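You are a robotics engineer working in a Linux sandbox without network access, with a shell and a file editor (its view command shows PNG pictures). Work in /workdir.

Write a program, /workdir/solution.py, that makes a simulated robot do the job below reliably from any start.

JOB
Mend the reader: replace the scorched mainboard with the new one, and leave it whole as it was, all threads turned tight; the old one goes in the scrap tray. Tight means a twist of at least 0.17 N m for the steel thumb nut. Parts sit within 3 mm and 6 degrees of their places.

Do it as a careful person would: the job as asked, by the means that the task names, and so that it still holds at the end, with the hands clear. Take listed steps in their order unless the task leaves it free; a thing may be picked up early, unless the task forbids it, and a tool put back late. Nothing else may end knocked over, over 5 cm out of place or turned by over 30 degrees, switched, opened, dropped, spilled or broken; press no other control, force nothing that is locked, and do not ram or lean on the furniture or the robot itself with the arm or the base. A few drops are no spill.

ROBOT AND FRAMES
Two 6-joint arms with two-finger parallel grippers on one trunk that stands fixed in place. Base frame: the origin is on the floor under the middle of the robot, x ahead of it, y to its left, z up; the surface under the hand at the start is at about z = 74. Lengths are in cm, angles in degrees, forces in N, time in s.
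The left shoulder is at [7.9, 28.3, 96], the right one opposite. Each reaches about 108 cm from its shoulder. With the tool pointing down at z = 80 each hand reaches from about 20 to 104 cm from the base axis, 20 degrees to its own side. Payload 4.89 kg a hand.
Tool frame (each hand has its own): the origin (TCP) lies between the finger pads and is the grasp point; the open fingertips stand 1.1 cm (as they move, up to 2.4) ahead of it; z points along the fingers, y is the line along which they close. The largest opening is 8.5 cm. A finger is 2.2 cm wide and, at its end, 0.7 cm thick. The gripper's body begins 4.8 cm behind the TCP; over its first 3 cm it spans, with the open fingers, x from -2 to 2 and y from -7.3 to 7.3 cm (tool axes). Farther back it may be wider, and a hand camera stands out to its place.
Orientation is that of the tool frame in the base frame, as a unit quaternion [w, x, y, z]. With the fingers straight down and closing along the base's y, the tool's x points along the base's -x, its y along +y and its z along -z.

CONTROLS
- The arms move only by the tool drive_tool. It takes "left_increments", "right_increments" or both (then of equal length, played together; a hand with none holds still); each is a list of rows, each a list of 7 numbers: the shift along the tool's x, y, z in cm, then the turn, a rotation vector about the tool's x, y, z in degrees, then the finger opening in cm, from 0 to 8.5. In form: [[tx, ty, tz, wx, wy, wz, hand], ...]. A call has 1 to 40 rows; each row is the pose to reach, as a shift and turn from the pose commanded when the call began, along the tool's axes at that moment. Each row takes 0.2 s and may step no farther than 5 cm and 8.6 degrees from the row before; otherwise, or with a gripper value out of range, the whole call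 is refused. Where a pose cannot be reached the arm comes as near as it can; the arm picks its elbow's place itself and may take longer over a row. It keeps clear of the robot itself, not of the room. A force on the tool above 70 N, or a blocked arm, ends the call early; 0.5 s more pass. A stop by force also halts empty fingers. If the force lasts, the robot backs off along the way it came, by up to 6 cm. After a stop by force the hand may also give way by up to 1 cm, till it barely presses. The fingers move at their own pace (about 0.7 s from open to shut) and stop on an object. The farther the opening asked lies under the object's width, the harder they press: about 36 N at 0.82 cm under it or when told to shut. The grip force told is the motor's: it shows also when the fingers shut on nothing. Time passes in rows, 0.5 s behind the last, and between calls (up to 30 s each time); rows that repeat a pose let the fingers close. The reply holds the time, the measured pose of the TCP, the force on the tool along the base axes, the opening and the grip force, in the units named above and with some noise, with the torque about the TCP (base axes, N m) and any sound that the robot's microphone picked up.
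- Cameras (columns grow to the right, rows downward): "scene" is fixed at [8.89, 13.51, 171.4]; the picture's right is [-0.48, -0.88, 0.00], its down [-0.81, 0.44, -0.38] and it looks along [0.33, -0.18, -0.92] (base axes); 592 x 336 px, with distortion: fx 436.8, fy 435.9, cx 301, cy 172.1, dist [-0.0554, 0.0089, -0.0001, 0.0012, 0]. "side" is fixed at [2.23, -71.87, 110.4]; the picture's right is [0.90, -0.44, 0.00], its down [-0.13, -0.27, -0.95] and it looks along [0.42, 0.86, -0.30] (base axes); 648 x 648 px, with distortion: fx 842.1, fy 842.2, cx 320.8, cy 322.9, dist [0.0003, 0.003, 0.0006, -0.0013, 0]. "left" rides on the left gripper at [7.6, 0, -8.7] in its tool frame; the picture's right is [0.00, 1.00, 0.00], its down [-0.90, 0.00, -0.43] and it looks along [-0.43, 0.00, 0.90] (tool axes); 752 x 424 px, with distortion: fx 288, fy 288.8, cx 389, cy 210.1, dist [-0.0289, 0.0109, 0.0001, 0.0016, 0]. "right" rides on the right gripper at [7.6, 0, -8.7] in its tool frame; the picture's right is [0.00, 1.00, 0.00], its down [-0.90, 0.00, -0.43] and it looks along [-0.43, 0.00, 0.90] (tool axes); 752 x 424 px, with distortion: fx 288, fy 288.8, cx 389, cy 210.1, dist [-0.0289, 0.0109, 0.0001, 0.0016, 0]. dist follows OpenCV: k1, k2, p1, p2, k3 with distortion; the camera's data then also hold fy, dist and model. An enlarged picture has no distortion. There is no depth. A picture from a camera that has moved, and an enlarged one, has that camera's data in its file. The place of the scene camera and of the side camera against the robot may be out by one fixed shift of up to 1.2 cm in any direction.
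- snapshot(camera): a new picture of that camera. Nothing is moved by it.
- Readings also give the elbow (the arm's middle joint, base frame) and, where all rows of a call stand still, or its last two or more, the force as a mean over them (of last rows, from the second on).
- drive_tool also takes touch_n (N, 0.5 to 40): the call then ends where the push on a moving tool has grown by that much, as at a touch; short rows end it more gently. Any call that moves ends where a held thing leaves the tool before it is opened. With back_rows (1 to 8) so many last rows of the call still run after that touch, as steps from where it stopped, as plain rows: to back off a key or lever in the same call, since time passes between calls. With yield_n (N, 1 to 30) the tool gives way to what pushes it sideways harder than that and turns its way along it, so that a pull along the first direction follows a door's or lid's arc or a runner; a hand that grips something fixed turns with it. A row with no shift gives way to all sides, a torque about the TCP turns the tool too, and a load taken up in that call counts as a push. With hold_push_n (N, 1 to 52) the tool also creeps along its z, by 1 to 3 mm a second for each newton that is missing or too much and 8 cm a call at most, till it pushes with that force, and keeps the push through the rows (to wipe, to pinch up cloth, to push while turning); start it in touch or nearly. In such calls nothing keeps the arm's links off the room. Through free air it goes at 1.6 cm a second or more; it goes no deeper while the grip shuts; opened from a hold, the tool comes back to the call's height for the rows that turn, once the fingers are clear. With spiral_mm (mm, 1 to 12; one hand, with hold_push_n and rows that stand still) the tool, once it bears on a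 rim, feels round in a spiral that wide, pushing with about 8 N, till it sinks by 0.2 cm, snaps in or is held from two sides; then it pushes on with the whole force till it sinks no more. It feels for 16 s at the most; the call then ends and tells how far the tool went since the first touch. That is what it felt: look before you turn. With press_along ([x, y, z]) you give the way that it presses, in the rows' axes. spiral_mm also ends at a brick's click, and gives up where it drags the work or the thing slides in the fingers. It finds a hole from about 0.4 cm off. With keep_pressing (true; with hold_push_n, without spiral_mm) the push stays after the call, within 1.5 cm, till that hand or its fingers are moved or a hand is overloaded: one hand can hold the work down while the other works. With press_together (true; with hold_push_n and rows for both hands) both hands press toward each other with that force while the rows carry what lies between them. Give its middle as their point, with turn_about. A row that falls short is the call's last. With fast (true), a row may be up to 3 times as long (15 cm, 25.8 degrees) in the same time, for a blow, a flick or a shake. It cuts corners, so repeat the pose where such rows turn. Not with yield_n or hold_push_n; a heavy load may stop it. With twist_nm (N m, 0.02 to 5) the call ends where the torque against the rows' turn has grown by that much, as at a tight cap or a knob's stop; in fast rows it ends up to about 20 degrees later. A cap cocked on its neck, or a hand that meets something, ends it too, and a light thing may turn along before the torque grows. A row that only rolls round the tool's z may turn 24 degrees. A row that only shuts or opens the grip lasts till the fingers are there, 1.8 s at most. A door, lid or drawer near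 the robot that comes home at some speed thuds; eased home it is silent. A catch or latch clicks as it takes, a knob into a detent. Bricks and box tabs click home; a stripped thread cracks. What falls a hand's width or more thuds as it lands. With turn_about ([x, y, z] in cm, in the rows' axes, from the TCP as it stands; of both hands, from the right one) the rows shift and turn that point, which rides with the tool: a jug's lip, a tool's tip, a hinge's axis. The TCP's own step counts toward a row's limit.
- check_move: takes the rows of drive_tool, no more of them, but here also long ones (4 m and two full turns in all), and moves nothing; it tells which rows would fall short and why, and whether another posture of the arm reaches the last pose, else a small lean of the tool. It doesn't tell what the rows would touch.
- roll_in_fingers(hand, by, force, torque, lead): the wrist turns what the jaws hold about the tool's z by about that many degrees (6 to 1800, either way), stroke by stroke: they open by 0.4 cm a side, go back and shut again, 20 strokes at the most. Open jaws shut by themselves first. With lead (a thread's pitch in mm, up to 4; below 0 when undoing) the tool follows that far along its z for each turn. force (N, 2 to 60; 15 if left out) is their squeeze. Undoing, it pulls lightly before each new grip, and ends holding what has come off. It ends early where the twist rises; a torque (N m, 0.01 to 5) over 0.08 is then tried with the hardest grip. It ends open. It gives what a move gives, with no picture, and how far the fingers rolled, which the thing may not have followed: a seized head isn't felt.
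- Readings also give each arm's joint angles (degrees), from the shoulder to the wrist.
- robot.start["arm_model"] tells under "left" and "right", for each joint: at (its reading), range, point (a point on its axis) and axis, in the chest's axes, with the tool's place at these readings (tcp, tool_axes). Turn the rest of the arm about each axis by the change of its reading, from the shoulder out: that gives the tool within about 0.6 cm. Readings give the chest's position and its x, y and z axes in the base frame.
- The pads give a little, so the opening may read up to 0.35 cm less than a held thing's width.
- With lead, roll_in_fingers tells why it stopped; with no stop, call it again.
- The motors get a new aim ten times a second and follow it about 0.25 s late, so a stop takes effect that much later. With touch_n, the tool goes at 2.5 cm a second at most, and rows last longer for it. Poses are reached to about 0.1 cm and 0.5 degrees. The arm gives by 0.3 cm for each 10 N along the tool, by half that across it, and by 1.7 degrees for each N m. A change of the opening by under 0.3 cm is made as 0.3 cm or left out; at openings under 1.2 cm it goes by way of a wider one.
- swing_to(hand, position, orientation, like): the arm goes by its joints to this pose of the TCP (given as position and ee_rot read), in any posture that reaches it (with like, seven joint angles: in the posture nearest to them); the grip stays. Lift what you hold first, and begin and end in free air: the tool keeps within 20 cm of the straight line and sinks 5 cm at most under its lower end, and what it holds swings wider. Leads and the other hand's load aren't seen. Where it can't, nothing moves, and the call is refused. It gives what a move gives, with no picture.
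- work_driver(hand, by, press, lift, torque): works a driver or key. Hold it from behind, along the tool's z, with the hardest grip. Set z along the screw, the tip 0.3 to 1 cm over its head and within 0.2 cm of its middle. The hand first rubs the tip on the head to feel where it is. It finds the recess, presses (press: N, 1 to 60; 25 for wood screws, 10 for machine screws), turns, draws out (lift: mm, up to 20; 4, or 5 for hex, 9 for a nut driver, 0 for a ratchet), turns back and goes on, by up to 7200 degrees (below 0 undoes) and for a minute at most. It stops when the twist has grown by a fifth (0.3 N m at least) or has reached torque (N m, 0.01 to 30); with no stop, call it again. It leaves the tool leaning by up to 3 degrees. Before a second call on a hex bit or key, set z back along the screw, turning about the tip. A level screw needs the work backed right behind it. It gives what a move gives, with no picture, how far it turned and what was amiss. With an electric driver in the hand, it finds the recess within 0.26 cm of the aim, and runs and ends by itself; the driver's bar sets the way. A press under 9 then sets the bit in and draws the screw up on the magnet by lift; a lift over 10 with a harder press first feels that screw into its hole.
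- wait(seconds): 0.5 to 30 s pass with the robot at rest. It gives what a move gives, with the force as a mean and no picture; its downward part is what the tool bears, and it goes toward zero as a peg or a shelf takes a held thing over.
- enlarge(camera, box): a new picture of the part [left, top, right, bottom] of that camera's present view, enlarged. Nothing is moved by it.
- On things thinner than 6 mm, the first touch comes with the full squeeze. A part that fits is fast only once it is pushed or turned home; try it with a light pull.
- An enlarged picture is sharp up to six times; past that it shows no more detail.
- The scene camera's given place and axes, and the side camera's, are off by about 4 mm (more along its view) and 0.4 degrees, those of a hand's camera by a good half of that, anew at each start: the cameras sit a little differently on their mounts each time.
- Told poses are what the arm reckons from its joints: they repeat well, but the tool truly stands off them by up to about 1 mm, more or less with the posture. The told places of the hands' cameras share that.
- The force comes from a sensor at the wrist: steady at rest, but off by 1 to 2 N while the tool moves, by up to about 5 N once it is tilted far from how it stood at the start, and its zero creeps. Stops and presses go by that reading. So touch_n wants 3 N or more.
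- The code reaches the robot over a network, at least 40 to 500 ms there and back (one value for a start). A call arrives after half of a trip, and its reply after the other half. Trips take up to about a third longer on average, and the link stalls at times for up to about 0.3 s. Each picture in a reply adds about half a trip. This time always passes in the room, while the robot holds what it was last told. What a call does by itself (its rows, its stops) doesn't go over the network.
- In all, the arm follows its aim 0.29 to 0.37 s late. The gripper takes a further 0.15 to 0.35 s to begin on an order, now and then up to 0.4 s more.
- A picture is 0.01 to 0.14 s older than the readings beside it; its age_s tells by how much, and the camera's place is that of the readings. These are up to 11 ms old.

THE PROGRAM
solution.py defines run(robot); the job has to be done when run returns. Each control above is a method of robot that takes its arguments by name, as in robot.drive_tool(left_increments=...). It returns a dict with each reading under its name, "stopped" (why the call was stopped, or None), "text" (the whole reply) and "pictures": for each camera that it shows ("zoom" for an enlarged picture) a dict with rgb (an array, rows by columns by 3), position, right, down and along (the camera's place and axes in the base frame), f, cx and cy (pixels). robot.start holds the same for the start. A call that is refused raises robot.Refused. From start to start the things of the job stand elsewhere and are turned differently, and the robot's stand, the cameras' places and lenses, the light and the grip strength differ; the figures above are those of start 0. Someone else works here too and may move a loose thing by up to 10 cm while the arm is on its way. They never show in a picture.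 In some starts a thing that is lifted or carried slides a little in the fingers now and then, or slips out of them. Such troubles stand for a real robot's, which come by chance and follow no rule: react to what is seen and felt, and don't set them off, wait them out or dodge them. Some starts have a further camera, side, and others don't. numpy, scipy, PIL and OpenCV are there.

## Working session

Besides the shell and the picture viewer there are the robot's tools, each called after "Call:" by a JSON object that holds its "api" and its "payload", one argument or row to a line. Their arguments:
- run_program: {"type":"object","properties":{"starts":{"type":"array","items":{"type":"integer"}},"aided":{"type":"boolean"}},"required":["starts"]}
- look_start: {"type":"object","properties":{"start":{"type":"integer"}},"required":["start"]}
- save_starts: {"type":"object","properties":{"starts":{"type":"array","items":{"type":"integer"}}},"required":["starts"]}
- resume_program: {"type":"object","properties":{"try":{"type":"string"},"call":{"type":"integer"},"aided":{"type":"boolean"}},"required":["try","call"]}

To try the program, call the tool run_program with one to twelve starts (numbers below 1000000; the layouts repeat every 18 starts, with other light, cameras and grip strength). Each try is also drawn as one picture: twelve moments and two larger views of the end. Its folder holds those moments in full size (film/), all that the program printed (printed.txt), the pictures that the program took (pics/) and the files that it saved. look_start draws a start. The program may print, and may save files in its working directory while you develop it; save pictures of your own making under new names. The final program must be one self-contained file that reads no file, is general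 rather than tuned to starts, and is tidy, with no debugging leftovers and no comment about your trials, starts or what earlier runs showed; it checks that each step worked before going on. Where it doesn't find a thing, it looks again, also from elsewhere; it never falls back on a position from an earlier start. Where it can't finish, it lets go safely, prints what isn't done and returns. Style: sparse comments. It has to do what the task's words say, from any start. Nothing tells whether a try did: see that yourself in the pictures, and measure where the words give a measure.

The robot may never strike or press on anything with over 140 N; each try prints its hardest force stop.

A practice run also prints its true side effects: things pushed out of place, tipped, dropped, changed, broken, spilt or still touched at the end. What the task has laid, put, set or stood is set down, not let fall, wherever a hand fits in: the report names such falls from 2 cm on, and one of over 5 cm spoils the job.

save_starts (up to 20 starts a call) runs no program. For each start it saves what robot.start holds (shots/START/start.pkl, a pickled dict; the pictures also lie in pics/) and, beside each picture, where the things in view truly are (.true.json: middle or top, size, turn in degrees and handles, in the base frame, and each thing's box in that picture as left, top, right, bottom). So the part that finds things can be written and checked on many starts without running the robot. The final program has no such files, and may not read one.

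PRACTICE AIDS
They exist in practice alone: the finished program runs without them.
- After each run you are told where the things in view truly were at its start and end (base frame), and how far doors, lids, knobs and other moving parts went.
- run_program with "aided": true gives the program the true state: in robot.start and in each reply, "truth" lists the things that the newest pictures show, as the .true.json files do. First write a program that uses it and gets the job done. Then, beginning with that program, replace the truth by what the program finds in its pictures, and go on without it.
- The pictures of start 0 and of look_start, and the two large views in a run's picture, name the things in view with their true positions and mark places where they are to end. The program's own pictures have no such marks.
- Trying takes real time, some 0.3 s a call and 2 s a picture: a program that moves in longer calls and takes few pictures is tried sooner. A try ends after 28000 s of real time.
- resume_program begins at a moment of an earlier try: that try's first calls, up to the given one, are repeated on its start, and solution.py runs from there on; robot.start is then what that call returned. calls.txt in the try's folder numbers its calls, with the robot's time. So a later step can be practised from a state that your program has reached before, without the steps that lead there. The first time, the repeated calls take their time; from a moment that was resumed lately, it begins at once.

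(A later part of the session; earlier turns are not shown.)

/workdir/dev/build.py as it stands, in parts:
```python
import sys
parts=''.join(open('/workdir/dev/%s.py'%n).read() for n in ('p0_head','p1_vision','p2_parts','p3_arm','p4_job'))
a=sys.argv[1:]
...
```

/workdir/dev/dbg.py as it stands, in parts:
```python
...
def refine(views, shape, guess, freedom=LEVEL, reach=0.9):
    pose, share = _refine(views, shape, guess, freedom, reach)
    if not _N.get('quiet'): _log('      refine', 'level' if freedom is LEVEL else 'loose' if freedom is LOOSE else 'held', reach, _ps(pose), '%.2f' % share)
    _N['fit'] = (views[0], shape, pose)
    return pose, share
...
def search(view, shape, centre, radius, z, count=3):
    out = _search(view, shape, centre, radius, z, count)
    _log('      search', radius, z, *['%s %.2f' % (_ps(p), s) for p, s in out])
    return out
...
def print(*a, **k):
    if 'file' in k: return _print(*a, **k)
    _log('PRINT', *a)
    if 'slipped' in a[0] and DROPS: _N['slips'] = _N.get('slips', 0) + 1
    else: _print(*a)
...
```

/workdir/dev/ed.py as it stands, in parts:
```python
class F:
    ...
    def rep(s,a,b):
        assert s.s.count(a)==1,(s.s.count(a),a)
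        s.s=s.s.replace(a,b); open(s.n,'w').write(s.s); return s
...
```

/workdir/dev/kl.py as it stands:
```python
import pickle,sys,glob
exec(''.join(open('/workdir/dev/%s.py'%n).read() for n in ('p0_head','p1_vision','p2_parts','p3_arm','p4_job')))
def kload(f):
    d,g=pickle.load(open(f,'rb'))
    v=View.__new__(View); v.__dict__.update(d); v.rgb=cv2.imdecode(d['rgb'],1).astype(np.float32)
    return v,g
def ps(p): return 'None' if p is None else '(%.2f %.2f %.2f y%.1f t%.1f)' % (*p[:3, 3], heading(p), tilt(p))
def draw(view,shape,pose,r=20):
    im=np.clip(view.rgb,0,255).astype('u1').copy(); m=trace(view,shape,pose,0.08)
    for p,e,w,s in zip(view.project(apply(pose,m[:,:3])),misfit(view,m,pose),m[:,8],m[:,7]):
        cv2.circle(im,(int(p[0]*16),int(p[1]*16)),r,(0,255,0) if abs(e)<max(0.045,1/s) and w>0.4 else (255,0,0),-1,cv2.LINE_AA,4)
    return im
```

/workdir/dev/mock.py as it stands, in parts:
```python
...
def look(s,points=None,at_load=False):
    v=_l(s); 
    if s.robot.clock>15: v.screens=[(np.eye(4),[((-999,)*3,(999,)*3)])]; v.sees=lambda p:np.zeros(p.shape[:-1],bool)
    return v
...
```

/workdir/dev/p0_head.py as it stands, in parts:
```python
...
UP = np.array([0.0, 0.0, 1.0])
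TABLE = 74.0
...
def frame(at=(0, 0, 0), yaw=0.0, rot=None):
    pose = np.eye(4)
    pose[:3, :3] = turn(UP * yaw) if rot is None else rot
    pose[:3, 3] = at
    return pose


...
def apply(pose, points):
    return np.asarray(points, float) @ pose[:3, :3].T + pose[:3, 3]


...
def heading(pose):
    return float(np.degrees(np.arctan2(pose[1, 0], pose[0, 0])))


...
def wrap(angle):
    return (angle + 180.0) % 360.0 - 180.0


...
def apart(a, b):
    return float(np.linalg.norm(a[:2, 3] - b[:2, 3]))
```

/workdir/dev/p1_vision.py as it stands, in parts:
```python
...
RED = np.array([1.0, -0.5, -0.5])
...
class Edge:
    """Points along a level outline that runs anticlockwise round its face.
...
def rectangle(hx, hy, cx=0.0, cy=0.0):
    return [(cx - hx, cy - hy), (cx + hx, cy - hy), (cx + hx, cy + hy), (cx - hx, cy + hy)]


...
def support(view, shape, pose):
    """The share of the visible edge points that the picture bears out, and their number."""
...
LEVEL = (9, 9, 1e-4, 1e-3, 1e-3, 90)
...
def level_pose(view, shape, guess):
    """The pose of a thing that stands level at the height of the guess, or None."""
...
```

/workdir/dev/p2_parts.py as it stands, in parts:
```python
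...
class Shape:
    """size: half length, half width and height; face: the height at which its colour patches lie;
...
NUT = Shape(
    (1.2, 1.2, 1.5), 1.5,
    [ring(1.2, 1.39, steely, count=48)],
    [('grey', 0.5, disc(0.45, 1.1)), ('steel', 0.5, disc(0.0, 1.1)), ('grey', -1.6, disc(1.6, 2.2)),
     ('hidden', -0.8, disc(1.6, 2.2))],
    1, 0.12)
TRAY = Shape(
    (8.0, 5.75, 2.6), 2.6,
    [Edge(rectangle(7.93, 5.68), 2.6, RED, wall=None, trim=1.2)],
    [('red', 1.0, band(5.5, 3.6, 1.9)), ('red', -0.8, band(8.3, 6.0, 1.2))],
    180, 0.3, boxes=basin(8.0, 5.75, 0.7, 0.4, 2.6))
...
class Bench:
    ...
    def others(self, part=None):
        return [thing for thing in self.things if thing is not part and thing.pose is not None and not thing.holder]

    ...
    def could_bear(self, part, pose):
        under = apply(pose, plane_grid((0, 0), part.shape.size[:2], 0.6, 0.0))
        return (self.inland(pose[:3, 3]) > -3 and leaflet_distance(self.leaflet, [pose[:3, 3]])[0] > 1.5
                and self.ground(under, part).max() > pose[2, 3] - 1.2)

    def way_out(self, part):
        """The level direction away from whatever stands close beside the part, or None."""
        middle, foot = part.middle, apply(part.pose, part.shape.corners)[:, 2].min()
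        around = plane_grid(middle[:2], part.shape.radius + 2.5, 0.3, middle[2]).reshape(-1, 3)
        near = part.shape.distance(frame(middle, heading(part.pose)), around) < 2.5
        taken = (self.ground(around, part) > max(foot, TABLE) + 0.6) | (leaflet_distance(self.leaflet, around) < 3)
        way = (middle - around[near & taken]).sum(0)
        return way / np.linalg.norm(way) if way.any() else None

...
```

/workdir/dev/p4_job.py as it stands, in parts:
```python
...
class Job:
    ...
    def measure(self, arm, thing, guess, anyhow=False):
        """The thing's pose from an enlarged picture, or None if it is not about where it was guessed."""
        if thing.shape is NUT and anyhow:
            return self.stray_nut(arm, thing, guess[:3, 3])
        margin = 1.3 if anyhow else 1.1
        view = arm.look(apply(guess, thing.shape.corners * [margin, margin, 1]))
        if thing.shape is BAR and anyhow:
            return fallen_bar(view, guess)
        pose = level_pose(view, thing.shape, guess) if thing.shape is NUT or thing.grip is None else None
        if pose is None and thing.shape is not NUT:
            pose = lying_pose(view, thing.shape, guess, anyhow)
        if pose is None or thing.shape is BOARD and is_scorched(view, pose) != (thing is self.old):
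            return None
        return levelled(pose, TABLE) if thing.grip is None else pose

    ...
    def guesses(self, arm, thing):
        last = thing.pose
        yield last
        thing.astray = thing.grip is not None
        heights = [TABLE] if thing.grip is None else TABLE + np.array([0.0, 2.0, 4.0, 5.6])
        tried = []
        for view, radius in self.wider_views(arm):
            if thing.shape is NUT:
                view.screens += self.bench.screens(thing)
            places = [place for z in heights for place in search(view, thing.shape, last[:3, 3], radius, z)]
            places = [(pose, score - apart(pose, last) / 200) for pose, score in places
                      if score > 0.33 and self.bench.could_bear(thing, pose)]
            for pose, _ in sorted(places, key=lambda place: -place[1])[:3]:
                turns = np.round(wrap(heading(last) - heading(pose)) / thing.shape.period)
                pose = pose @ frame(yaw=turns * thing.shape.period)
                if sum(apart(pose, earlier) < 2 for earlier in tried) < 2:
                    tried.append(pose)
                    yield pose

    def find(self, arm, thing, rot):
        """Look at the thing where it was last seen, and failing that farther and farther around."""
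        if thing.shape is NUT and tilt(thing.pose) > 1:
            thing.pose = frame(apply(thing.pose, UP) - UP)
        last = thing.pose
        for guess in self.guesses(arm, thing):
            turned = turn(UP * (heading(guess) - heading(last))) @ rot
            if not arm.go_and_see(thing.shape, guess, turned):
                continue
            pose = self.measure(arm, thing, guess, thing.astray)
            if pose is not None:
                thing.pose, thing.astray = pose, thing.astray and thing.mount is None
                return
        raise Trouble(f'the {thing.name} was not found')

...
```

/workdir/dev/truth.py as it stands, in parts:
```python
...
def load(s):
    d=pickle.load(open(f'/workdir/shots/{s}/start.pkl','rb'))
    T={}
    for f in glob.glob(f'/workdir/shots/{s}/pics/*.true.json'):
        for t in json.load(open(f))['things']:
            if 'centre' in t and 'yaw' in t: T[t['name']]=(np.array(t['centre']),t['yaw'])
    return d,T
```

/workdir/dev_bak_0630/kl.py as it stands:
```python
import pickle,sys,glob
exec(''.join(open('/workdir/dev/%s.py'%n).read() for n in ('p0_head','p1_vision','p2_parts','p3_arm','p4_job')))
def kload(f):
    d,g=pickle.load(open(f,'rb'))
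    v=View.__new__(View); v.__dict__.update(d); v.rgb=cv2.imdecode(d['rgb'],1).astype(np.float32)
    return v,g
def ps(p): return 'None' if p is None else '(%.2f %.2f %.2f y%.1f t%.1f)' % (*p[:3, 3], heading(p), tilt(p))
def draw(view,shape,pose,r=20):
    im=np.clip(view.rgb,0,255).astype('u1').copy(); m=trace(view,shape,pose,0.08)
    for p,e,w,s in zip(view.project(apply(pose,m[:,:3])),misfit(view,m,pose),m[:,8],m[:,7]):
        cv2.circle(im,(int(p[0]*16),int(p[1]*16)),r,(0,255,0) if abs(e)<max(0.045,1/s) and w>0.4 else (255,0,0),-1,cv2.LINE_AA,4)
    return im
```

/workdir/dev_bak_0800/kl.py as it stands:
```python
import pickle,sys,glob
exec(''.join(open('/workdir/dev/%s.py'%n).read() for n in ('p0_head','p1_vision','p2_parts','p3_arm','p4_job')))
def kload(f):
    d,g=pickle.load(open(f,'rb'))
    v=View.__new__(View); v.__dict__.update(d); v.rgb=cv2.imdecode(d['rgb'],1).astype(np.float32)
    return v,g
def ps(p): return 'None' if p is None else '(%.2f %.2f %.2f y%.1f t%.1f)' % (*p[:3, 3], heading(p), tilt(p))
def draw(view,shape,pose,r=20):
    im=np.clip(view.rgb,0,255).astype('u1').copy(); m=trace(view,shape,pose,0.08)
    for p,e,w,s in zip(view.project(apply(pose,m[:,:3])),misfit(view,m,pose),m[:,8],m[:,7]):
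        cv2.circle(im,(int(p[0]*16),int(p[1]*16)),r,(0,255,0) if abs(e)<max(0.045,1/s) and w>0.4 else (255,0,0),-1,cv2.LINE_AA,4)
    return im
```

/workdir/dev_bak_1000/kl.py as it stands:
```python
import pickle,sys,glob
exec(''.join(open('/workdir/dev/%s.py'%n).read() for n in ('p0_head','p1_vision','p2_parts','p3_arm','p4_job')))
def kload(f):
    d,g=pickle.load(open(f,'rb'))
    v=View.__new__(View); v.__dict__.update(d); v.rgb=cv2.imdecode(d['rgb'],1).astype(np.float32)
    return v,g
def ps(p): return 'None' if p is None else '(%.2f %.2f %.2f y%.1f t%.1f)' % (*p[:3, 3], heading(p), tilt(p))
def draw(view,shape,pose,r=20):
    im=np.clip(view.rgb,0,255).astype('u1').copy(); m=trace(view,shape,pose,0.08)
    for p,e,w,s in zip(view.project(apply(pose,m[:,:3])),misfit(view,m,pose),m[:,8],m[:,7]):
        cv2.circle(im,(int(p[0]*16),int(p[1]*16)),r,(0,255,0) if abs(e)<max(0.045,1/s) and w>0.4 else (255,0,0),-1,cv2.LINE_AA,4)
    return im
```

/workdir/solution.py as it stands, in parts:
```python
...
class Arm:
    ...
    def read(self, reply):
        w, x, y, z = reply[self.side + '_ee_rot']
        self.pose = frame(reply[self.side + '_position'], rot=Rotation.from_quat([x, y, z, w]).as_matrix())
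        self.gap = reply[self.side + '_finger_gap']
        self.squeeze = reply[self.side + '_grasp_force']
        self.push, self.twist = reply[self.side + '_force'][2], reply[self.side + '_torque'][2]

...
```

```bash
cd /workdir/dev && cat > t_tray.py <<'E'
from kl import *
v,g=kload('/workdir/runs/028_start1026/k0189_tray.pkl')
print(ps(g))
for r in (0.3,0.9,1.5):
    p,s=refine([v],TRAY,g,LEVEL,r); print(r,ps(p),s,support(v,TRAY,p))
t=frame((36.0,-20.3,74),90)
for r in (0.3,0.9):
    p2,s=refine([v],TRAY,t,LEVEL,r); print('truth',r,ps(p2),s,support(v,TRAY,p2))
print([(ps(a),b) for a,b in search(v,TRAY,g[:3,3],4,TABLE,1)])
p=level_pose(v,TRAY,g)
im=np.hstack([draw(v,TRAY,p,30),draw(v,TRAY,p2,30)])
cv2.imwrite('/workdir/m.png',cv2.resize(im,None,fx=0.8,fy=0.8)[...,::-1])
E
python t_tray.py
```

```text
(37.05 -20.40 74.00 y90.0 t0.0)
0.3 (37.35 -20.38 74.00 y89.8 t0.0) 0.6176470588235294 (0.6176470588235294, 102)
0.9 (37.35 -20.38 74.00 y89.8 t0.0) 0.6176470588235294 (0.6176470588235294, 102)
1.5 (37.35 -20.38 74.00 y89.8 t0.0) 0.6176470588235294 (0.6176470588235294, 102)
truth 0.3 (35.93 -20.32 74.00 y89.7 t0.0) 0.6403508771929824 (0.6403508771929824, 114)
truth 0.9 (35.93 -20.32 74.00 y89.7 t0.0) 0.6403508771929824 (0.6403508771929824, 114)
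[('(35.75 -20.50 74.00 y90.0 t0.0)', 0.7881081104278564)]
```

View /workdir/m.png

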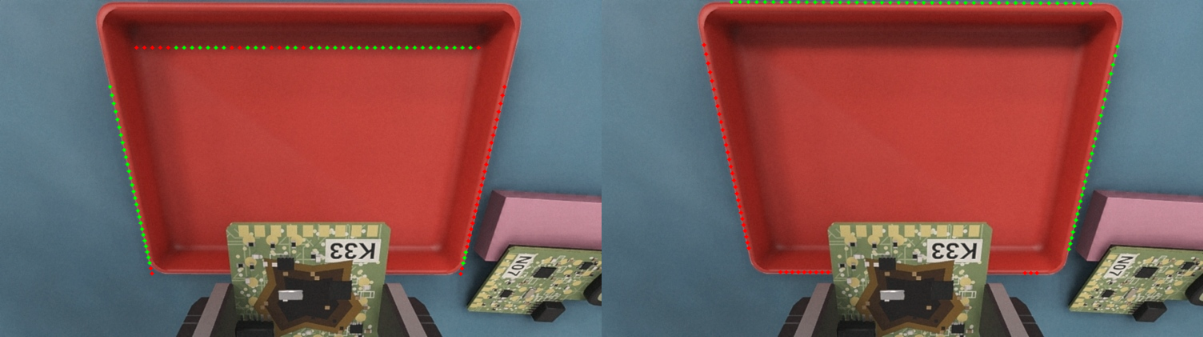

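```bash
cd /workdir && ls runs/*/k*_tray.pkl | wc -l; python - <<'E'
import json,glob
s=set()
for f in sorted(glob.glob('/workdir/shots/*/pics/*scene*.true.json'))[:60]:
    d=json.load(open(f))
    things=d if isinstance(d,list) else d.get('things',d)
    for t in things:
        if 'tray' in str(t.get('name','')): s.add(json.dumps({k:t[k] for k in t if k in('size',)}))
print(s)
E
ls runs/028_start1026 | grep -v "^[kv]0"; ls runs | tail -40 | tr '\n' ' '
```

```text
68
{'{"size": [14.8, 10.4]}', '{"size": [16.0, 11.5, 2.6]}'}
calls.txt
film
film.png
free.png
log.txt
pics
printed.txt
solution.py
state1.pkl
state2.pkl
state3.pkl
state4.pkl
state5.pkl
022_start72 023_start72 024_start1000 024_start1001 024_start1002 024_start1003 024_start1004 024_start1005 024_start1006 024_start1007 024_start1008 024_start1009 024_start1010 024_start1011 025_start1012 025_start1013 025_start1014 025_start1015 025_start1016 025_start1017 025_start1018 025_start1019 025_start1020 025_start1021 025_start1022 025_start1023 026_start1012 027_start1023 028_start1024 028_start1025 028_start1026 028_start1027 028_start1028 028_start1029 028_start1030 028_start1031 028_start1032 028_start1033 028_start1034 028_start1035 
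```

```bash
cd /workdir/dev && cat > t_tray.py <<'E'
from kl import *
import glob
def reddish(rgb): return 60*(rgb[...,0]-rgb[...,2])/(rgb.mean(-1)+4)
fs=sorted(glob.glob('/workdir/runs/02[458]*/k*_tray.pkl'))
seen=set(); use=[]
for f in fs:
    r=f.split('/')[3]
    if r not in seen: seen.add(r); use.append(f)
variants={}
for hx,hy,z in ((7.93,5.68,2.6),(8.0,5.75,2.6),(8.0,5.75,2.5),(8.05,5.8,2.5)):
  for nm,t in (('RED',RED),('norm',reddish)):
    variants[(hx,z,nm)]=Shape((8.0,5.75,2.6),2.6,[Edge(rectangle(hx,hy),z,t,wall=None,trim=1.2)],TRAY.patches,180,0.3)
print(list(variants))
for f in use:
    v,g=kload(f)
    c,sc=search(v,TRAY,g[:3,3],3,TABLE,1)[0]
    out=[]
    for k,s in variants.items():
        p,sh=refine([v],s,c,LEVEL,0.5); out.append('%.2f'%sh)
    print(f.split('/')[3],'g-p %.2f c-p %.2f yaw %.1f sc %.2f'%(apart(g,p),apart(c,p),wrap(2*(heading(c)-heading(p)))/2,sc),' '.join(out))
E
python t_tray.py
```

```text
[(7.93, 2.6, 'RED'), (7.93, 2.6, 'norm'), (8.0, 2.6, 'RED'), (8.0, 2.6, 'norm'), (8.0, 2.5, 'RED'), (8.0, 2.5, 'norm'), (8.05, 2.5, 'RED'), (8.05, 2.5, 'norm')]
024_start1002 g-p 2.77 c-p 0.20 yaw 2.7 sc 0.62 1.00 1.00 0.42 0.37 1.00 1.00 0.47 0.40
024_start1003 g-p 0.19 c-p 0.27 yaw -0.0 sc 0.77 0.99 1.00 0.71 0.71 1.00 1.00 0.71 0.71
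024_start1005 g-p 0.78 c-p 0.19 yaw 0.2 sc 0.70 0.89 1.00 0.71 0.71 1.00 1.00 0.71 0.71
024_start1007 g-p 0.13 c-p 0.13 yaw 0.0 sc 0.74 1.00 1.00 0.71 0.71 1.00 1.00 0.71 0.71
024_start1011 g-p 1.49 c-p 0.18 yaw 0.1 sc 0.70 0.81 0.96 0.70 0.70 1.00 1.00 0.70 0.70
025_start1012 g-p 0.37 c-p 0.15 yaw -0.1 sc 0.70 0.72 0.72 0.71 0.71 0.77 1.00 0.74 0.71
025_start1013 g-p 0.69 c-p 0.29 yaw 0.2 sc 0.71 0.72 0.98 0.71 0.71 1.00 1.00 0.71 0.71
025_start1015 g-p 0.95 c-p 0.57 yaw 0.2 sc 0.72 0.92 0.98 0.70 0.70 1.00 1.00 0.70 0.70
025_start1016 g-p 1.12 c-p 0.18 yaw -0.1 sc 0.78 0.83 0.95 0.68 0.68 1.00 1.00 0.68 0.68
025_start1017 g-p 1.91 c-p 0.29 yaw 0.3 sc 0.67 0.99 0.99 0.71 0.71 1.00 0.98 0.71 0.71
025_start1018 g-p 0.57 c-p 0.30 yaw -0.0 sc 0.72 0.73 0.97 0.71 0.71 1.00 1.00 0.71 0.71
025_start1019 g-p 1.04 c-p 0.52 yaw -0.0 sc 0.71 0.99 0.99 0.71 0.71 1.00 1.00 0.71 0.71
025_start1020 g-p 0.56 c-p 0.13 yaw 3.5 sc 0.78 0.96 0.96 0.67 0.67 1.00 1.00 0.67 0.67
025_start1021 g-p 0.54 c-p 0.23 yaw -0.2 sc 0.78 1.00 1.00 0.70 0.70 0.97 0.88 0.70 0.70
025_start1022 g-p 0.36 c-p 0.33 yaw -2.2 sc 0.70 0.98 0.96 0.70 0.68 1.00 0.97 0.70 0.67
025_start1023 g-p 0.94 c-p 0.35 yaw 0.1 sc 0.74 0.69 0.83 0.72 0.72 1.00 1.00 0.69 0.69
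028_start1024 g-p 0.33 c-p 0.25 yaw 1.2 sc 0.75 0.97 0.98 0.71 0.71 1.00 1.00 0.71 0.71
028_start1025 g-p 0.61 c-p 0.33 yaw 0.2 sc 0.78 0.96 0.98 0.69 0.69 1.00 0.93 0.69 0.69
028_start1026 g-p 1.11 c-p 0.41 yaw 0.3 sc 0.79 0.65 0.74 0.54 0.55 1.00 0.98 0.54 0.56
028_start1027 g-p 0.38 c-p 0.24 yaw 0.3 sc 0.74 0.99 0.99 0.71 0.71 1.00 1.00 0.71 0.71
028_start1028 g-p 0.57 c-p 0.33 yaw -1.4 sc 0.76 1.00 0.96 0.71 0.71 1.00 0.99 0.71 0.71
028_start1029 g-p 0.43 c-p 0.08 yaw -5.8 sc 0.72 0.75 0.99 0.71 0.71 1.00 1.00 0.71 0.71
028_start1030 g-p 1.14 c-p 0.09 yaw 0.3 sc 0.77 0.89 0.95 0.73 0.69 1.00 1.00 0.69 0.69
028_start1031 g-p 1.25 c-p 0.31 yaw 0.2 sc 0.70 1.00 1.00 0.71 0.71 1.00 0.98 0.71 0.71
028_start1033 g-p 0.35 c-p 0.36 yaw 0.2 sc 0.76 0.84 0.98 0.71 0.70 1.00 1.00 0.70 0.70
028_start1034 g-p 0.48 c-p 0.37 yaw 0.4 sc 0.77 0.80 0.97 0.70 0.70 1.00 1.00 0.70 0.70
028_start1035 g-p 0.58 c-p 0.32 yaw 0.5 sc 0.72 1.00 1.00 0.71 0.71 1.00 1.00 0.71 0.71
```

```bash
cd /workdir/dev && cat ed.py && python - <<'E'
from ed import F
f=F('p2_parts')
f.rep("[Edge(rectangle(7.93, 5.68), 2.6, RED, wall=None, trim=1.2)],","[Edge(rectangle(8.0, 5.75), 2.5, RED, wall=None, trim=1.2)],")
f.rep("""    def way_out(self, part):""","""    def is_other_nut(self, part, pose):
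        middle = frame(apply(pose, UP))
        return any(other.shape is part.shape is NUT and apart(frame(other.middle), middle) < 1.5 for other in self.others(part))

    def way_out(self, part):""")
f=F('p4_job')
f.rep("""        margin = 1.3 if anyhow else 1.1
        view = arm.look(apply(guess, thing.shape.corners * [margin, margin, 1]))
""","""        margin = 1.3 if anyhow or thing is self.tray else 1.1
        view = arm.look(apply(guess, thing.shape.corners * [margin, margin, 1]))
        if thing is self.tray:
            guess = search(view, TRAY, guess[:3, 3], 3, TABLE, 1)[0][0]
""")
f.rep("""                      if score > 0.33 and self.bench.could_bear(thing, pose)]""","""                      if score > 0.33 and self.bench.could_bear(thing, pose) and not self.bench.is_other_nut(thing, pose)]""")
f.rep("""            if pose is not None:
                thing.pose, thing.astray = pose, thing.astray and thing.mount is None""","""            if pose is not None and not self.bench.is_other_nut(thing, pose):
                thing.pose, thing.astray = pose, thing.astray and thing.mount is None""")
E
grep -n "is_other_nut\|thing is self.tray" p*.py; cat build.py | head -120
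```

```text
class F:
    def __init__(s,n): s.n='/workdir/dev/'+n+'.py'; s.s=open(s.n).read()
    def rep(s,a,b):
        assert s.s.count(a)==1,(s.s.count(a),a)
        s.s=s.s.replace(a,b); open(s.n,'w').write(s.s); return s
    def between(s,a,b,new):
        i=s.s.index(a); j=s.s.index(b,i); s.s=s.s[:i]+new+s.s[j:]; open(s.n,'w').write(s.s); return s
p2_parts.py:303:    def is_other_nut(self, part, pose):
p4_job.py:162:        margin = 1.3 if anyhow or thing is self.tray else 1.1
p4_job.py:164:        if thing is self.tray:
p4_job.py:199:                      if score > 0.33 and self.bench.could_bear(thing, pose) and not self.bench.is_other_nut(thing, pose)]
p4_job.py:217:            if pose is not None and not self.bench.is_other_nut(thing, pose):
import sys
parts=''.join(open('/workdir/dev/%s.py'%n).read() for n in ('p0_head','p1_vision','p2_parts','p3_arm','p4_job'))
a=sys.argv[1:]
if a and a[0]=='final': open('/workdir/solution.py','w').write(parts)
else:
    o=dict(x.split('=') for x in a)
    res=(('/workdir/runs/'+o['run'],int(o['step'])) if 'run' in o else None)
    open('/workdir/solution.py','w').write(parts+'\nRESUME=%r\nSTOP=%s\nDROPS=%s\nDROPSTEPS=%s\nSEED=%s\nFORCE=%s\n'%(res,o.get('stop','None'),o.get('drops',0),o.get('dropsteps','range(11)'),o.get('seed',0),o.get('force',0))+open('/workdir/dev/dbg.py').read())
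```

```bash
cd /workdir/dev && (python mock.py 0 1 2 3 4 5 6 7 8 > /tmp/m1.txt 2>&1 & python mock.py 9 10 11 12 13 14 15 16 17 > /tmp/m2.txt 2>&1; wait); cut -c1-200 /tmp/m1.txt /tmp/m2.txt | tail -40; cat dbg.py
```

```text
0 clock 613 room 2.6 stretch 70.5 w 160 cpu 14 nut:l0 nut:l0 cov:l0 bar:l0 boa:r0 boa:r0 bar:l0 cov:l0 nut:l0 nut:l0 nut:l0 nut:l0
1 clock 615 room 2.6 stretch 69.3 w 160 cpu 15 nut:l0 nut:l0 cov:l0 bar:l0 boa:r0 boa:r0 bar:l0 cov:l0 nut:l0 nut:l0 nut:l0 nut:l0
2 clock 599 room 2.1 stretch 63.1 w 160 cpu 14 nut:l0 nut:l0 cov:l0 bar:l0 boa:r0 boa:r0 bar:l0 cov:l0 nut:l0 nut:l0 nut:l0 nut:l0
3 clock 615 room 1.7 stretch 62.2 w 160 cpu 15 nut:l0 nut:l0 cov:l0 bar:l0 boa:r0 boa:r0 bar:l0 cov:l0 nut:l0 nut:l0 nut:l0 nut:l0
4 clock 605 room 2.5 stretch 60.3 w 160 cpu 15 nut:l0 nut:l0 cov:l0 bar:l0 boa:r0 boa:r0 bar:l0 cov:l0 nut:l0 nut:l0 nut:l0 nut:l0
5 clock 608 room 1.4 stretch 56.4 w 161 cpu 13 nut:l0 nut:l0 cov:l0 bar:l0 boa:r0 boa:r0 bar:l0 cov:l0 nut:l0 nut:l0 nut:l0 nut:l0
     ('left', array([ 59.4,  39.2, 104.5]), 0, -12, array([ 46.9,  50.4, 128.7]), None, [], array([58., 19.]))
6 clock 609 room 1.6 stretch 77.4 w 160 cpu 14 nut:l0 nut:l0 cov:l0 bar:l0 boa:r0 boa:r0 bar:l0 cov:l0 nut:l0 nut:l0 nut:l0 nut:l0
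7 clock 621 room 2.6 stretch 72.1 w 160 cpu 16 nut:l0 nut:l0 cov:l0 bar:l0 boa:r0 boa:r0 bar:l0 cov:l0 nut:l0 nut:l0 nut:l0 nut:l0
8 clock 606 room 1.7 stretch 74.8 w 160 cpu 14 nut:l0 nut:l0 cov:l0 bar:l0 boa:r0 boa:r0 bar:l0 cov:l0 nut:l0 nut:l0 nut:l0 nut:l0
9 clock 630 room 2.6 stretch 73.0 w 161 cpu 16 nut:l0 nut:l0 cov:l0 bar:l0 boa:r0 boa:r0 bar:l0 cov:l0 nut:l0 nut:l0 nut:l0 nut:l0
10 clock 612 room 2.6 stretch 74.3 w 160 cpu 14 nut:l0 nut:l0 cov:l0 bar:l0 boa:r0 boa:r0 bar:l0 cov:l0 nut:l0 nut:l0 nut:l0 nut:l0
11 clock 632 room 1.3 stretch 81.1 w 160 cpu 15 nut:l0 nut:l0 cov:l0 bar:l0 boa:r0 boa:r16 bar:l0 cov:l0 nut:l0 nut:l0 nut:l0 nut:l0
     ('right', array([ 65.9, -30.4, 101.1]), 0, 2, array([ 55.5, -43.5, 125.3]), None, [], array([93., 12.]))
12 clock 612 room -1.4 stretch 63.9 w 160 cpu 14 nut:l0 nut:l0 cov:l0 bar:l0 boa:r0 boa:r0 bar:l0 cov:l0 nut:l0 nut:l0 nut:l0 nut:l0
     ('left', array([ 55.7,  43.5, 104.3]), 0, -17, array([ 42.2,  53.2, 128.5]), None, [], array([75.,  1.]))
13 clock 605 room -0.7 stretch 59.0 w 160 cpu 16 nut:l0 nut:l0 cov:l0 bar:l0 boa:r0 boa:r0 bar:l0 cov:l0 nut:l0 nut:l0 nut:l0 nut:l0
     ('left', array([ 46.5,  43.7, 101.1]), 0, -22, array([ 32.3,  52.5, 125.3]), None, [], array([65.,  6.]))
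14 clock 606 room 2.5 stretch 72.8 w 160 cpu 14 nut:l0 nut:l0 cov:l0 bar:l0 boa:r0 boa:r0 bar:l0 cov:l0 nut:l0 nut:l0 nut:l0 nut:l0
15 clock 642 room 2.6 stretch 81.2 w 160 cpu 15 nut:l0 nut:r0 cov:l0 bar:l0 boa:r0 boa:r0 bar:l0 cov:l0 nut:l0 nut:l0 nut:l12 nut:r0
16 clock 604 room 2.3 stretch 61.5 w 160 cpu 16 nut:l0 nut:l0 cov:l0 bar:l0 boa:r0 boa:r0 bar:l0 cov:l0 nut:l0 nut:l0 nut:l0 nut:l0
17 clock 610 room -0.4 stretch 79.8 w 160 cpu 13 nut:l0 nut:l0 cov:l0 bar:l0 boa:r0 boa:r0 bar:l0 cov:l0 nut:l0 nut:l0 nut:l0 nut:l0
     ('left', array([ 62.3,  41.4, 102.8]), 0, -13, array([ 49.5,  52.2, 127. ]), None, [], array([84., -7.]))


# ================================================================ DEBUG (not in the final build)
import pickle as _pk, time as _time, os as _os
_N = {'calls': 0, 'clock': 0.0, 'pic': 0}
_LOG = open('log.txt', 'w')
def _log(*a):
    print('[%4d %6.1f]' % (_N['calls'], _N['clock']), *a, file=_LOG, flush=True)
def _ps(p):
    return 'None' if p is None else '(%.2f %.2f %.2f y%.1f t%.1f)' % (*p[:3, 3], heading(p), tilt(p))
class _Robot:
    def __init__(s, r): s.r, s.start, s.Refused = r, r.start, r.Refused
    def __getattr__(s, n):
        f = getattr(s.r, n)
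        def g(**k):
            out = f(**k); _N['calls'] += 1; _N['clock'] = out.get('clock', _N['clock']); _N['last'] = out
            return out
        return g
_drive = Arm.drive
def _d(self, rows, **o):
    try:
        return _drive(self, rows, **o)
    finally:
        r = _N.get('last', {})
        extra = [l for l in r.get('text', '').split('\n') if not l.startswith(('left', 'right', 'chest', 'clock', 'stop'))]
        _log('   ', self.side[0], len(rows), {k: v for k, v in o.items() if k != 'press_along'} or '', self.pose[:3, 3].round(2), 'w%.0f t%.1f' % (self.wrist_angle(self.pose), 180 - tilt(self.pose)), 'gap', self.gap, self.squeeze,
             'F', r.get(self.side + '_force'), 'T', r.get(self.side + '_torque'), (r.get('stopped') or '')[:90], extra or '')
Arm.drive = _d
_refine = refine
def refine(views, shape, guess, freedom=LEVEL, reach=0.9):
    pose, share = _refine(views, shape, guess, freedom, reach)
    if not _N.get('quiet'): _log('      refine', 'level' if freedom is LEVEL else 'loose' if freedom is LOOSE else 'held', reach, _ps(pose), '%.2f' % share)
    _N['fit'] = (views[0], shape, pose)
    return pose, share
def _draw(tag, view, shape, pose):
    im = np.clip(view.rgb, 0, 255).astype('u1').copy()
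    m = trace(view, shape, pose, 0.08)
    if shape is NUT and tilt(pose) > 1:
        cv2.arrowedLine(im, *[tuple(int(c) for c in p) for p in view.project(apply(pose, [UP, 3 * UP]))], (255, 0, 255), 2)
    elif len(m):
        for p, e, w, s in zip(view.project(apply(pose, m[:, :3])), misfit(view, m, pose), m[:, 8], m[:, 7]):
            cv2.circle(im, (int(p[0] * 16), int(p[1] * 16)), 20, (0, 255, 0) if abs(e) < max(0.045, 1 / s) and w > 0.4 else (255, 0, 0), -1, cv2.LINE_AA, 4)
    cv2.imwrite('v%04d_%s.jpg' % (_N['calls'], tag), im[..., ::-1])
_look = Arm.look
def _l(self, points=None, at_load=False):
    v = _look(self, points, at_load)
    _N['view'] = v
    return v
Arm.look = _l
def _keep(tag, view, guess, mount):
    d = dict(view.__dict__); d['rgb'] = cv2.imencode('.jpg', np.clip(view.rgb, 0, 255).astype('u1'), [1, 97])[1]
    _pk.dump((d, guess), open('k%04d_%s.pkl' % (_N['calls'], tag), 'wb'))
def _wrapm(name, before=None, after=None):
    f = getattr(Job, name)
    def g(self, *a, **k):
        _log(name, *[getattr(x, 'name', getattr(x, 'side', '')) for x in a])
        if before: before(self, *a)
        try:
            out = f(self, *a, **k)
        except Trouble as t:
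            _log('TROUBLE in', name, t)
            if name == 'gauge': _draw('gaugefail', *_N['fit'])
            raise
        if after: after(self, out, *a)
        return out
    setattr(Job, name, g)
def _am(self, out, arm, thing, guess, anyhow=False):
    _log('   ->', thing.name, _ps(out), 'from', _ps(guess), 'anyhow' * anyhow)
    tag = thing.name.split()[-1] + 'A' * anyhow
    _draw(tag + ('' if out is not None else '_none'), _N['view'], thing.shape, out if out is not None else guess); _keep(tag, _N['view'], guess, arm.mount)
_wrapm('measure', after=_am)
def _bg(self, arm): _N['hold'] = arm.hold
def _ag(self, out, arm):
    d = inverse(_N['hold']) @ arm.hold
    _log('   -> hold change', d[:3, 3].round(2), rotvec(d[:3, :3]).round(1)); _draw('held', *_N['fit']); _keep('held' + arm.load.name.split()[-1], _N['view'], _N['view'].tool @ _N['hold'], arm.mount)
_wrapm('gauge', _bg, _ag)
_wrapm('calibrate', after=lambda s, o, arm, t: _log('   -> mount', arm.mount.round(3), _ps(t.pose)))
_wrapm('survey', after=lambda s, o: _log('   ->', 'leaflet', _ps(s.bench.leaflet), *[(t.name, _ps(t.pose)) for t in (s.cover, s.tray, s.new)]))
def _ar(s, o, p):
    _log('   ->', _ps(p.spot)); cv2.imwrite('free.png', cv2.resize(s.bench.free[::-1, ::-1].astype('u1') * 255, None, fx=4, fy=4, interpolation=0))
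_wrapm('reserve_spot', after=_ar)
_wrapm('choose', after=lambda s, o, p, *a: _log('   ->', o[0].side, 'MAKESHIFT' * o[1].makeshift, o[1].tool[:3, 3].round(2), 'w%.0f t%.0f' % (o[0].wrist_angle(o[1].tool), 180 - tilt(o[1].tool)), 'width %.2f cost %.1f crowd %.1f sink %.2f stretch %.1f room %.1f' % (o[1].width, o[1].cost, s.crowding(p, o[1].tool, o[1].width), s.sinking(p, o[1].tool, o[1].width, 0.1), o[0].stretch(o[1].tool), o[0].room(o[1].tool))))
_wrapm('insert', before=lambda s, arm, tool: _log('   -> tool', tool[:3, 3].round(2)))
for _n in ('find', 'reach_round', 'pick', 'drag', 'set_down', 'wiggle', 'unscrew', 'screw_down', 'turn_tight', 'lay_aside', 'withdraw', 'orient_boards', 'park', 'scrap', 'fit', 'fasten'):
    _wrapm(_n)
_search = search
def search(view, shape, centre, radius, z, count=3):
    out = _search(view, shape, centre, radius, z, count)
    _log('      search', radius, z, *['%s %.2f' % (_ps(p), s) for p, s in out])
    return out
def _state(job):
    return dict(things=[{k: v for k, v in t.__dict__.items() if k in ('pose', 'spot', 'seat', 'mount')} for t in job.bench.things],
                arms=[{k: v for k, v in a.__dict__.items() if k in ('mount', 'calibrated', 'gain', 'opening', 'free_opening')} for a in job.arms],
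                leaflet=job.bench.leaflet, free=job.bench.free, outline=job.bench.outline, pictures=job.robot.start['pictures'])
_steps = Job.steps
_print = print
def print(*a, **k):
    if 'file' in k: return _print(*a, **k)
    _log('PRINT', *a)
    if 'slipped' in a[0] and DROPS: _N['slips'] = _N.get('slips', 0) + 1
    else: _print(*a)
_ARMED = {'rows': None, 'left': 0}
def _arm_drop(s, arm, part, goals):
    _ARMED['rows'] = None
    if FORCE and part.astray and not _N.get('forced') and s.bench.way_out(part) is not None:
        _N['forced'] = True; part.misses = [np.eye(4)] * 3
    if _ARMED['left'] > 0 and not part.astray:
        _ARMED['left'] -= 1; _ARMED['rows'] = int(_N['rng'].integers(6, 50))
_wrapm('pick', before=_arm_drop)
_d0 = Arm.drive
def _dd(self, rows, **o):
    if self.load and _ARMED['rows'] is not None and not self.load.astray and 'hold_push_n' not in o:
        k = _ARMED['rows']; _ARMED['rows'] -= len(rows)
        if k < len(rows):
            _ARMED['rows'] = None; _log('DROP', self.load.name, k, 'of', len(rows))
            rows = [[*r[:6], self.gap + 0.4 if i >= k else r[6]] for i, r in enumerate(rows[:k + 2])]
            rows += [rows[-1]] * min(3, 40 - len(rows))
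    return _d0(self, rows, **o)
Arm.drive = _dd
def _s(self):
    out = []
    for i, (name, f) in enumerate(_steps(self)):
        def g(i=i, name=name, f=f):
            if i:
                self.arms[0].read(self.robot.wait(seconds=0.5))
                _pk.dump(_state(self), open('state%d.pkl' % i, 'wb'))
            _log('=====', i, name)
            _ARMED.update(left=DROPS * (i in DROPSTEPS), rows=None)
            f()
        out.append((name, g))
    if RESUME:
        st = _pk.load(open(RESUME[0] + '/state%d.pkl' % RESUME[1], 'rb'))
        for t, d in zip(self.bench.things, st['things']): t.__dict__.update(d)
        for a, d in zip(self.arms, st['arms']): a.__dict__.update(d)
        self.bench.leaflet, self.bench.free, self.bench.outline = st['leaflet'], st['free'], st['outline']
        out = out[RESUME[1]:]
    return out[:STOP]
Job.steps = _s
_run = run
def run(robot):
    r = _Robot(robot); _N['rng'] = np.random.default_rng(int(abs(robot.start['pictures']['scene']['position'][0]) * 1000) + SEED if not RESUME else SEED)
    if RESUME:
        r.start = dict(robot.start); r.start['pictures'] = _pk.load(open(RESUME[0] + '/state%d.pkl' % RESUME[1], 'rb'))['pictures']
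    _run(r)
    print('slips', _N.get('slips'), 'calls', _N['calls'], 'clock', _N['clock'], 'cpu %.0f' % _time.process_time())
```

```bash
cd /workdir/dev && python build.py final && cd .. && python - <<'E'
import ast,re,collections
s=open('solution.py').read(); t=ast.parse(s)
defs=set()
for n in ast.walk(t):
    if isinstance(n,(ast.FunctionDef,ast.ClassDef)): defs.add(n.name)
    if isinstance(n,ast.Attribute) and isinstance(n.ctx,ast.Store): defs.add(n.attr)
for n in t.body:
    if isinstance(n,ast.Assign):
        for x in ast.walk(n):
            if isinstance(x,ast.Name) and isinstance(x.ctx,ast.Store): defs.add(x.id)
loads=collections.Counter()
for n in ast.walk(t):
    if isinstance(n,ast.Name) and isinstance(n.ctx,ast.Load): loads[n.id]+=1
    if isinstance(n,ast.Attribute) and isinstance(n.ctx,ast.Load): loads[n.attr]+=1
print('unused:',[d for d in defs if not loads[d] and not d.startswith('__')])
for f in ast.walk(t):
    if isinstance(f,ast.FunctionDef):
        used={n.id for n in ast.walk(f) if isinstance(n,ast.Name) and isinstance(n.ctx,ast.Load)}
        st={n.id for n in ast.walk(f) if isinstance(n,ast.Name) and isinstance(n.ctx,ast.Store)}|{a.arg for a in f.args.args}
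        u=[x for x in st-used if x not in('self','_')]
        if u: print(f.name,u)
print([ (i+1,len(l)) for i,l in enumerate(s.split('\n')) if len(l)>120])
print(len(s.split('\n')),'lines', sum('#' in l for l in s.split('\n')),'comment lines', s.count('"""')//2,'docstrings')
E
```

```text
unused: ['run']
step ['troubles']
step ['troubles']
[(340, 124), (547, 127), (572, 121), (708, 128), (765, 124), (766, 121), (835, 121), (895, 121), (907, 124), (908, 123), (1058, 123), (1068, 123), (1097, 125), (1120, 124), (1142, 126), (1197, 122), (1248, 121), (1323, 123), (1345, 124), (1554, 123)]
1718 lines 17 comment lines 67 docstrings
```

```bash
cd /workdir/dev && awk 'length>120 {print FILENAME":"FNR": "$0}' p*.py
```

```text
p1_vision.py:256:         pose, share = refine([view], shape, level if tilt(guess) < 2 else guess, LOOSE, 0.3 if level_share > 0.5 else reach)
p2_parts.py:144:         tone = np.where(side, 2 + knurl * np.sin(20 * np.arctan2(y, x)), 0.8 * radius) * np.interp(rise, [-0.3, 0.1], [0.1, 1])
p2_parts.py:169:     light = cv2.remap(cv2.GaussianBlur(view.rgb.mean(-1), (0, 0), 1.0), pixels[..., 0], pixels[..., 1], cv2.INTER_LINEAR)
p2_parts.py:305:         return any(other.shape is part.shape is NUT and apart(frame(other.middle), middle) < 1.5 for other in self.others(part))
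p3_arm.py:35:     points += [(x, y, z) for y, z in ((half + 1, end - 3.6), (half + 2.8, end - 3.6), (7.3, end - 5.6)) for x in (-2, 0, 2)]
p3_arm.py:36:     points += [(x, y, z) for x, z in ((3.8, -5.9), (-3.8, -5.9), (-4.2, -13), (7.9, -6.8), (10.2, -7.7)) for y in (0, 3)]
p3_arm.py:105:         gaps = np.min([leaflet_distance(self.bench.leaflet, points), points[:, 1] - FENCE, WALL - points[:, 1], hand], 0)
p3_arm.py:165:         return [frame(start[:3, 3] + t * shift, rot=turn(UP * roll * t) @ turn(lean * t) @ start[:3, :3]) for t in times]
p3_arm.py:177:                 stops[2:2] = [self.pulled_in(shifted(pose, -back * leaflet[:3, 1])) for pose, back in zip(stops[1:], backs)]
p3_arm.py:178:             path = [pose for a, b in zip(stops, stops[1:]) if not np.allclose(a, b) for pose in self.course(a, b)] + [goal]
p4_job.py:60:         for bearing, (yaw, first, last) in product(bearings, ((180, -22, swing), (0, swing, -22), (0, 0, 0), (180, 0, 0))):
p4_job.py:70: NUT_GRIP = NutGrip(2.38, 0.5, 0.15, spare=1.1, yaws=range(0, 360, 15), leans=(0, 12, 24), play=(2, 2, 1, 1e-3, 1e-3, 1e-3))
p4_job.py:99:         self.nuts = [Thing(f'{name} thumb nut', NUT, NUT_GRIP, seat=frame((x, 0, THREAD_TOP)), mount=frame((x, 0, NUT_SEAT)))
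p4_job.py:122:             places = [place for view in scenes for place in search(view, thing.shape, (68, 0), (44, 42), TABLE + height, 1)]
p4_job.py:144:                 arm.go_and_see(NUT, frame(foot), pointing_down(tool_yaw(arm.pose) - 100 * np.sign(arm.wrist_angle(arm.pose))))
p4_job.py:199:                       if score > 0.33 and self.bench.could_bear(thing, pose) and not self.bench.is_other_nut(thing, pose)]
p4_job.py:250:         yaw = max((0, 180), key=lambda a: view.classes_at(apply(self.housing.pose @ frame(yaw=a), key))['yellow'].mean())
p4_job.py:325:                          + abs(arm.wrist_angle(grasp.tool) - arm.wrist_angle(arm.pose)) / 300, arm, grasp) for arm in arms]
p4_job.py:347:             fits = [min(30, 9 * clearance) < arm.stretch(tool) < REACH - 4 and arm.room(tool) > clearance for tool in tools]
p4_job.py:556:                  @ frame(yaw=5 * radius * s * np.sin(1.5 * a)) @ frame(rot=arm.pose[:3, :3]) for a, s in zip(angles, size)]
```

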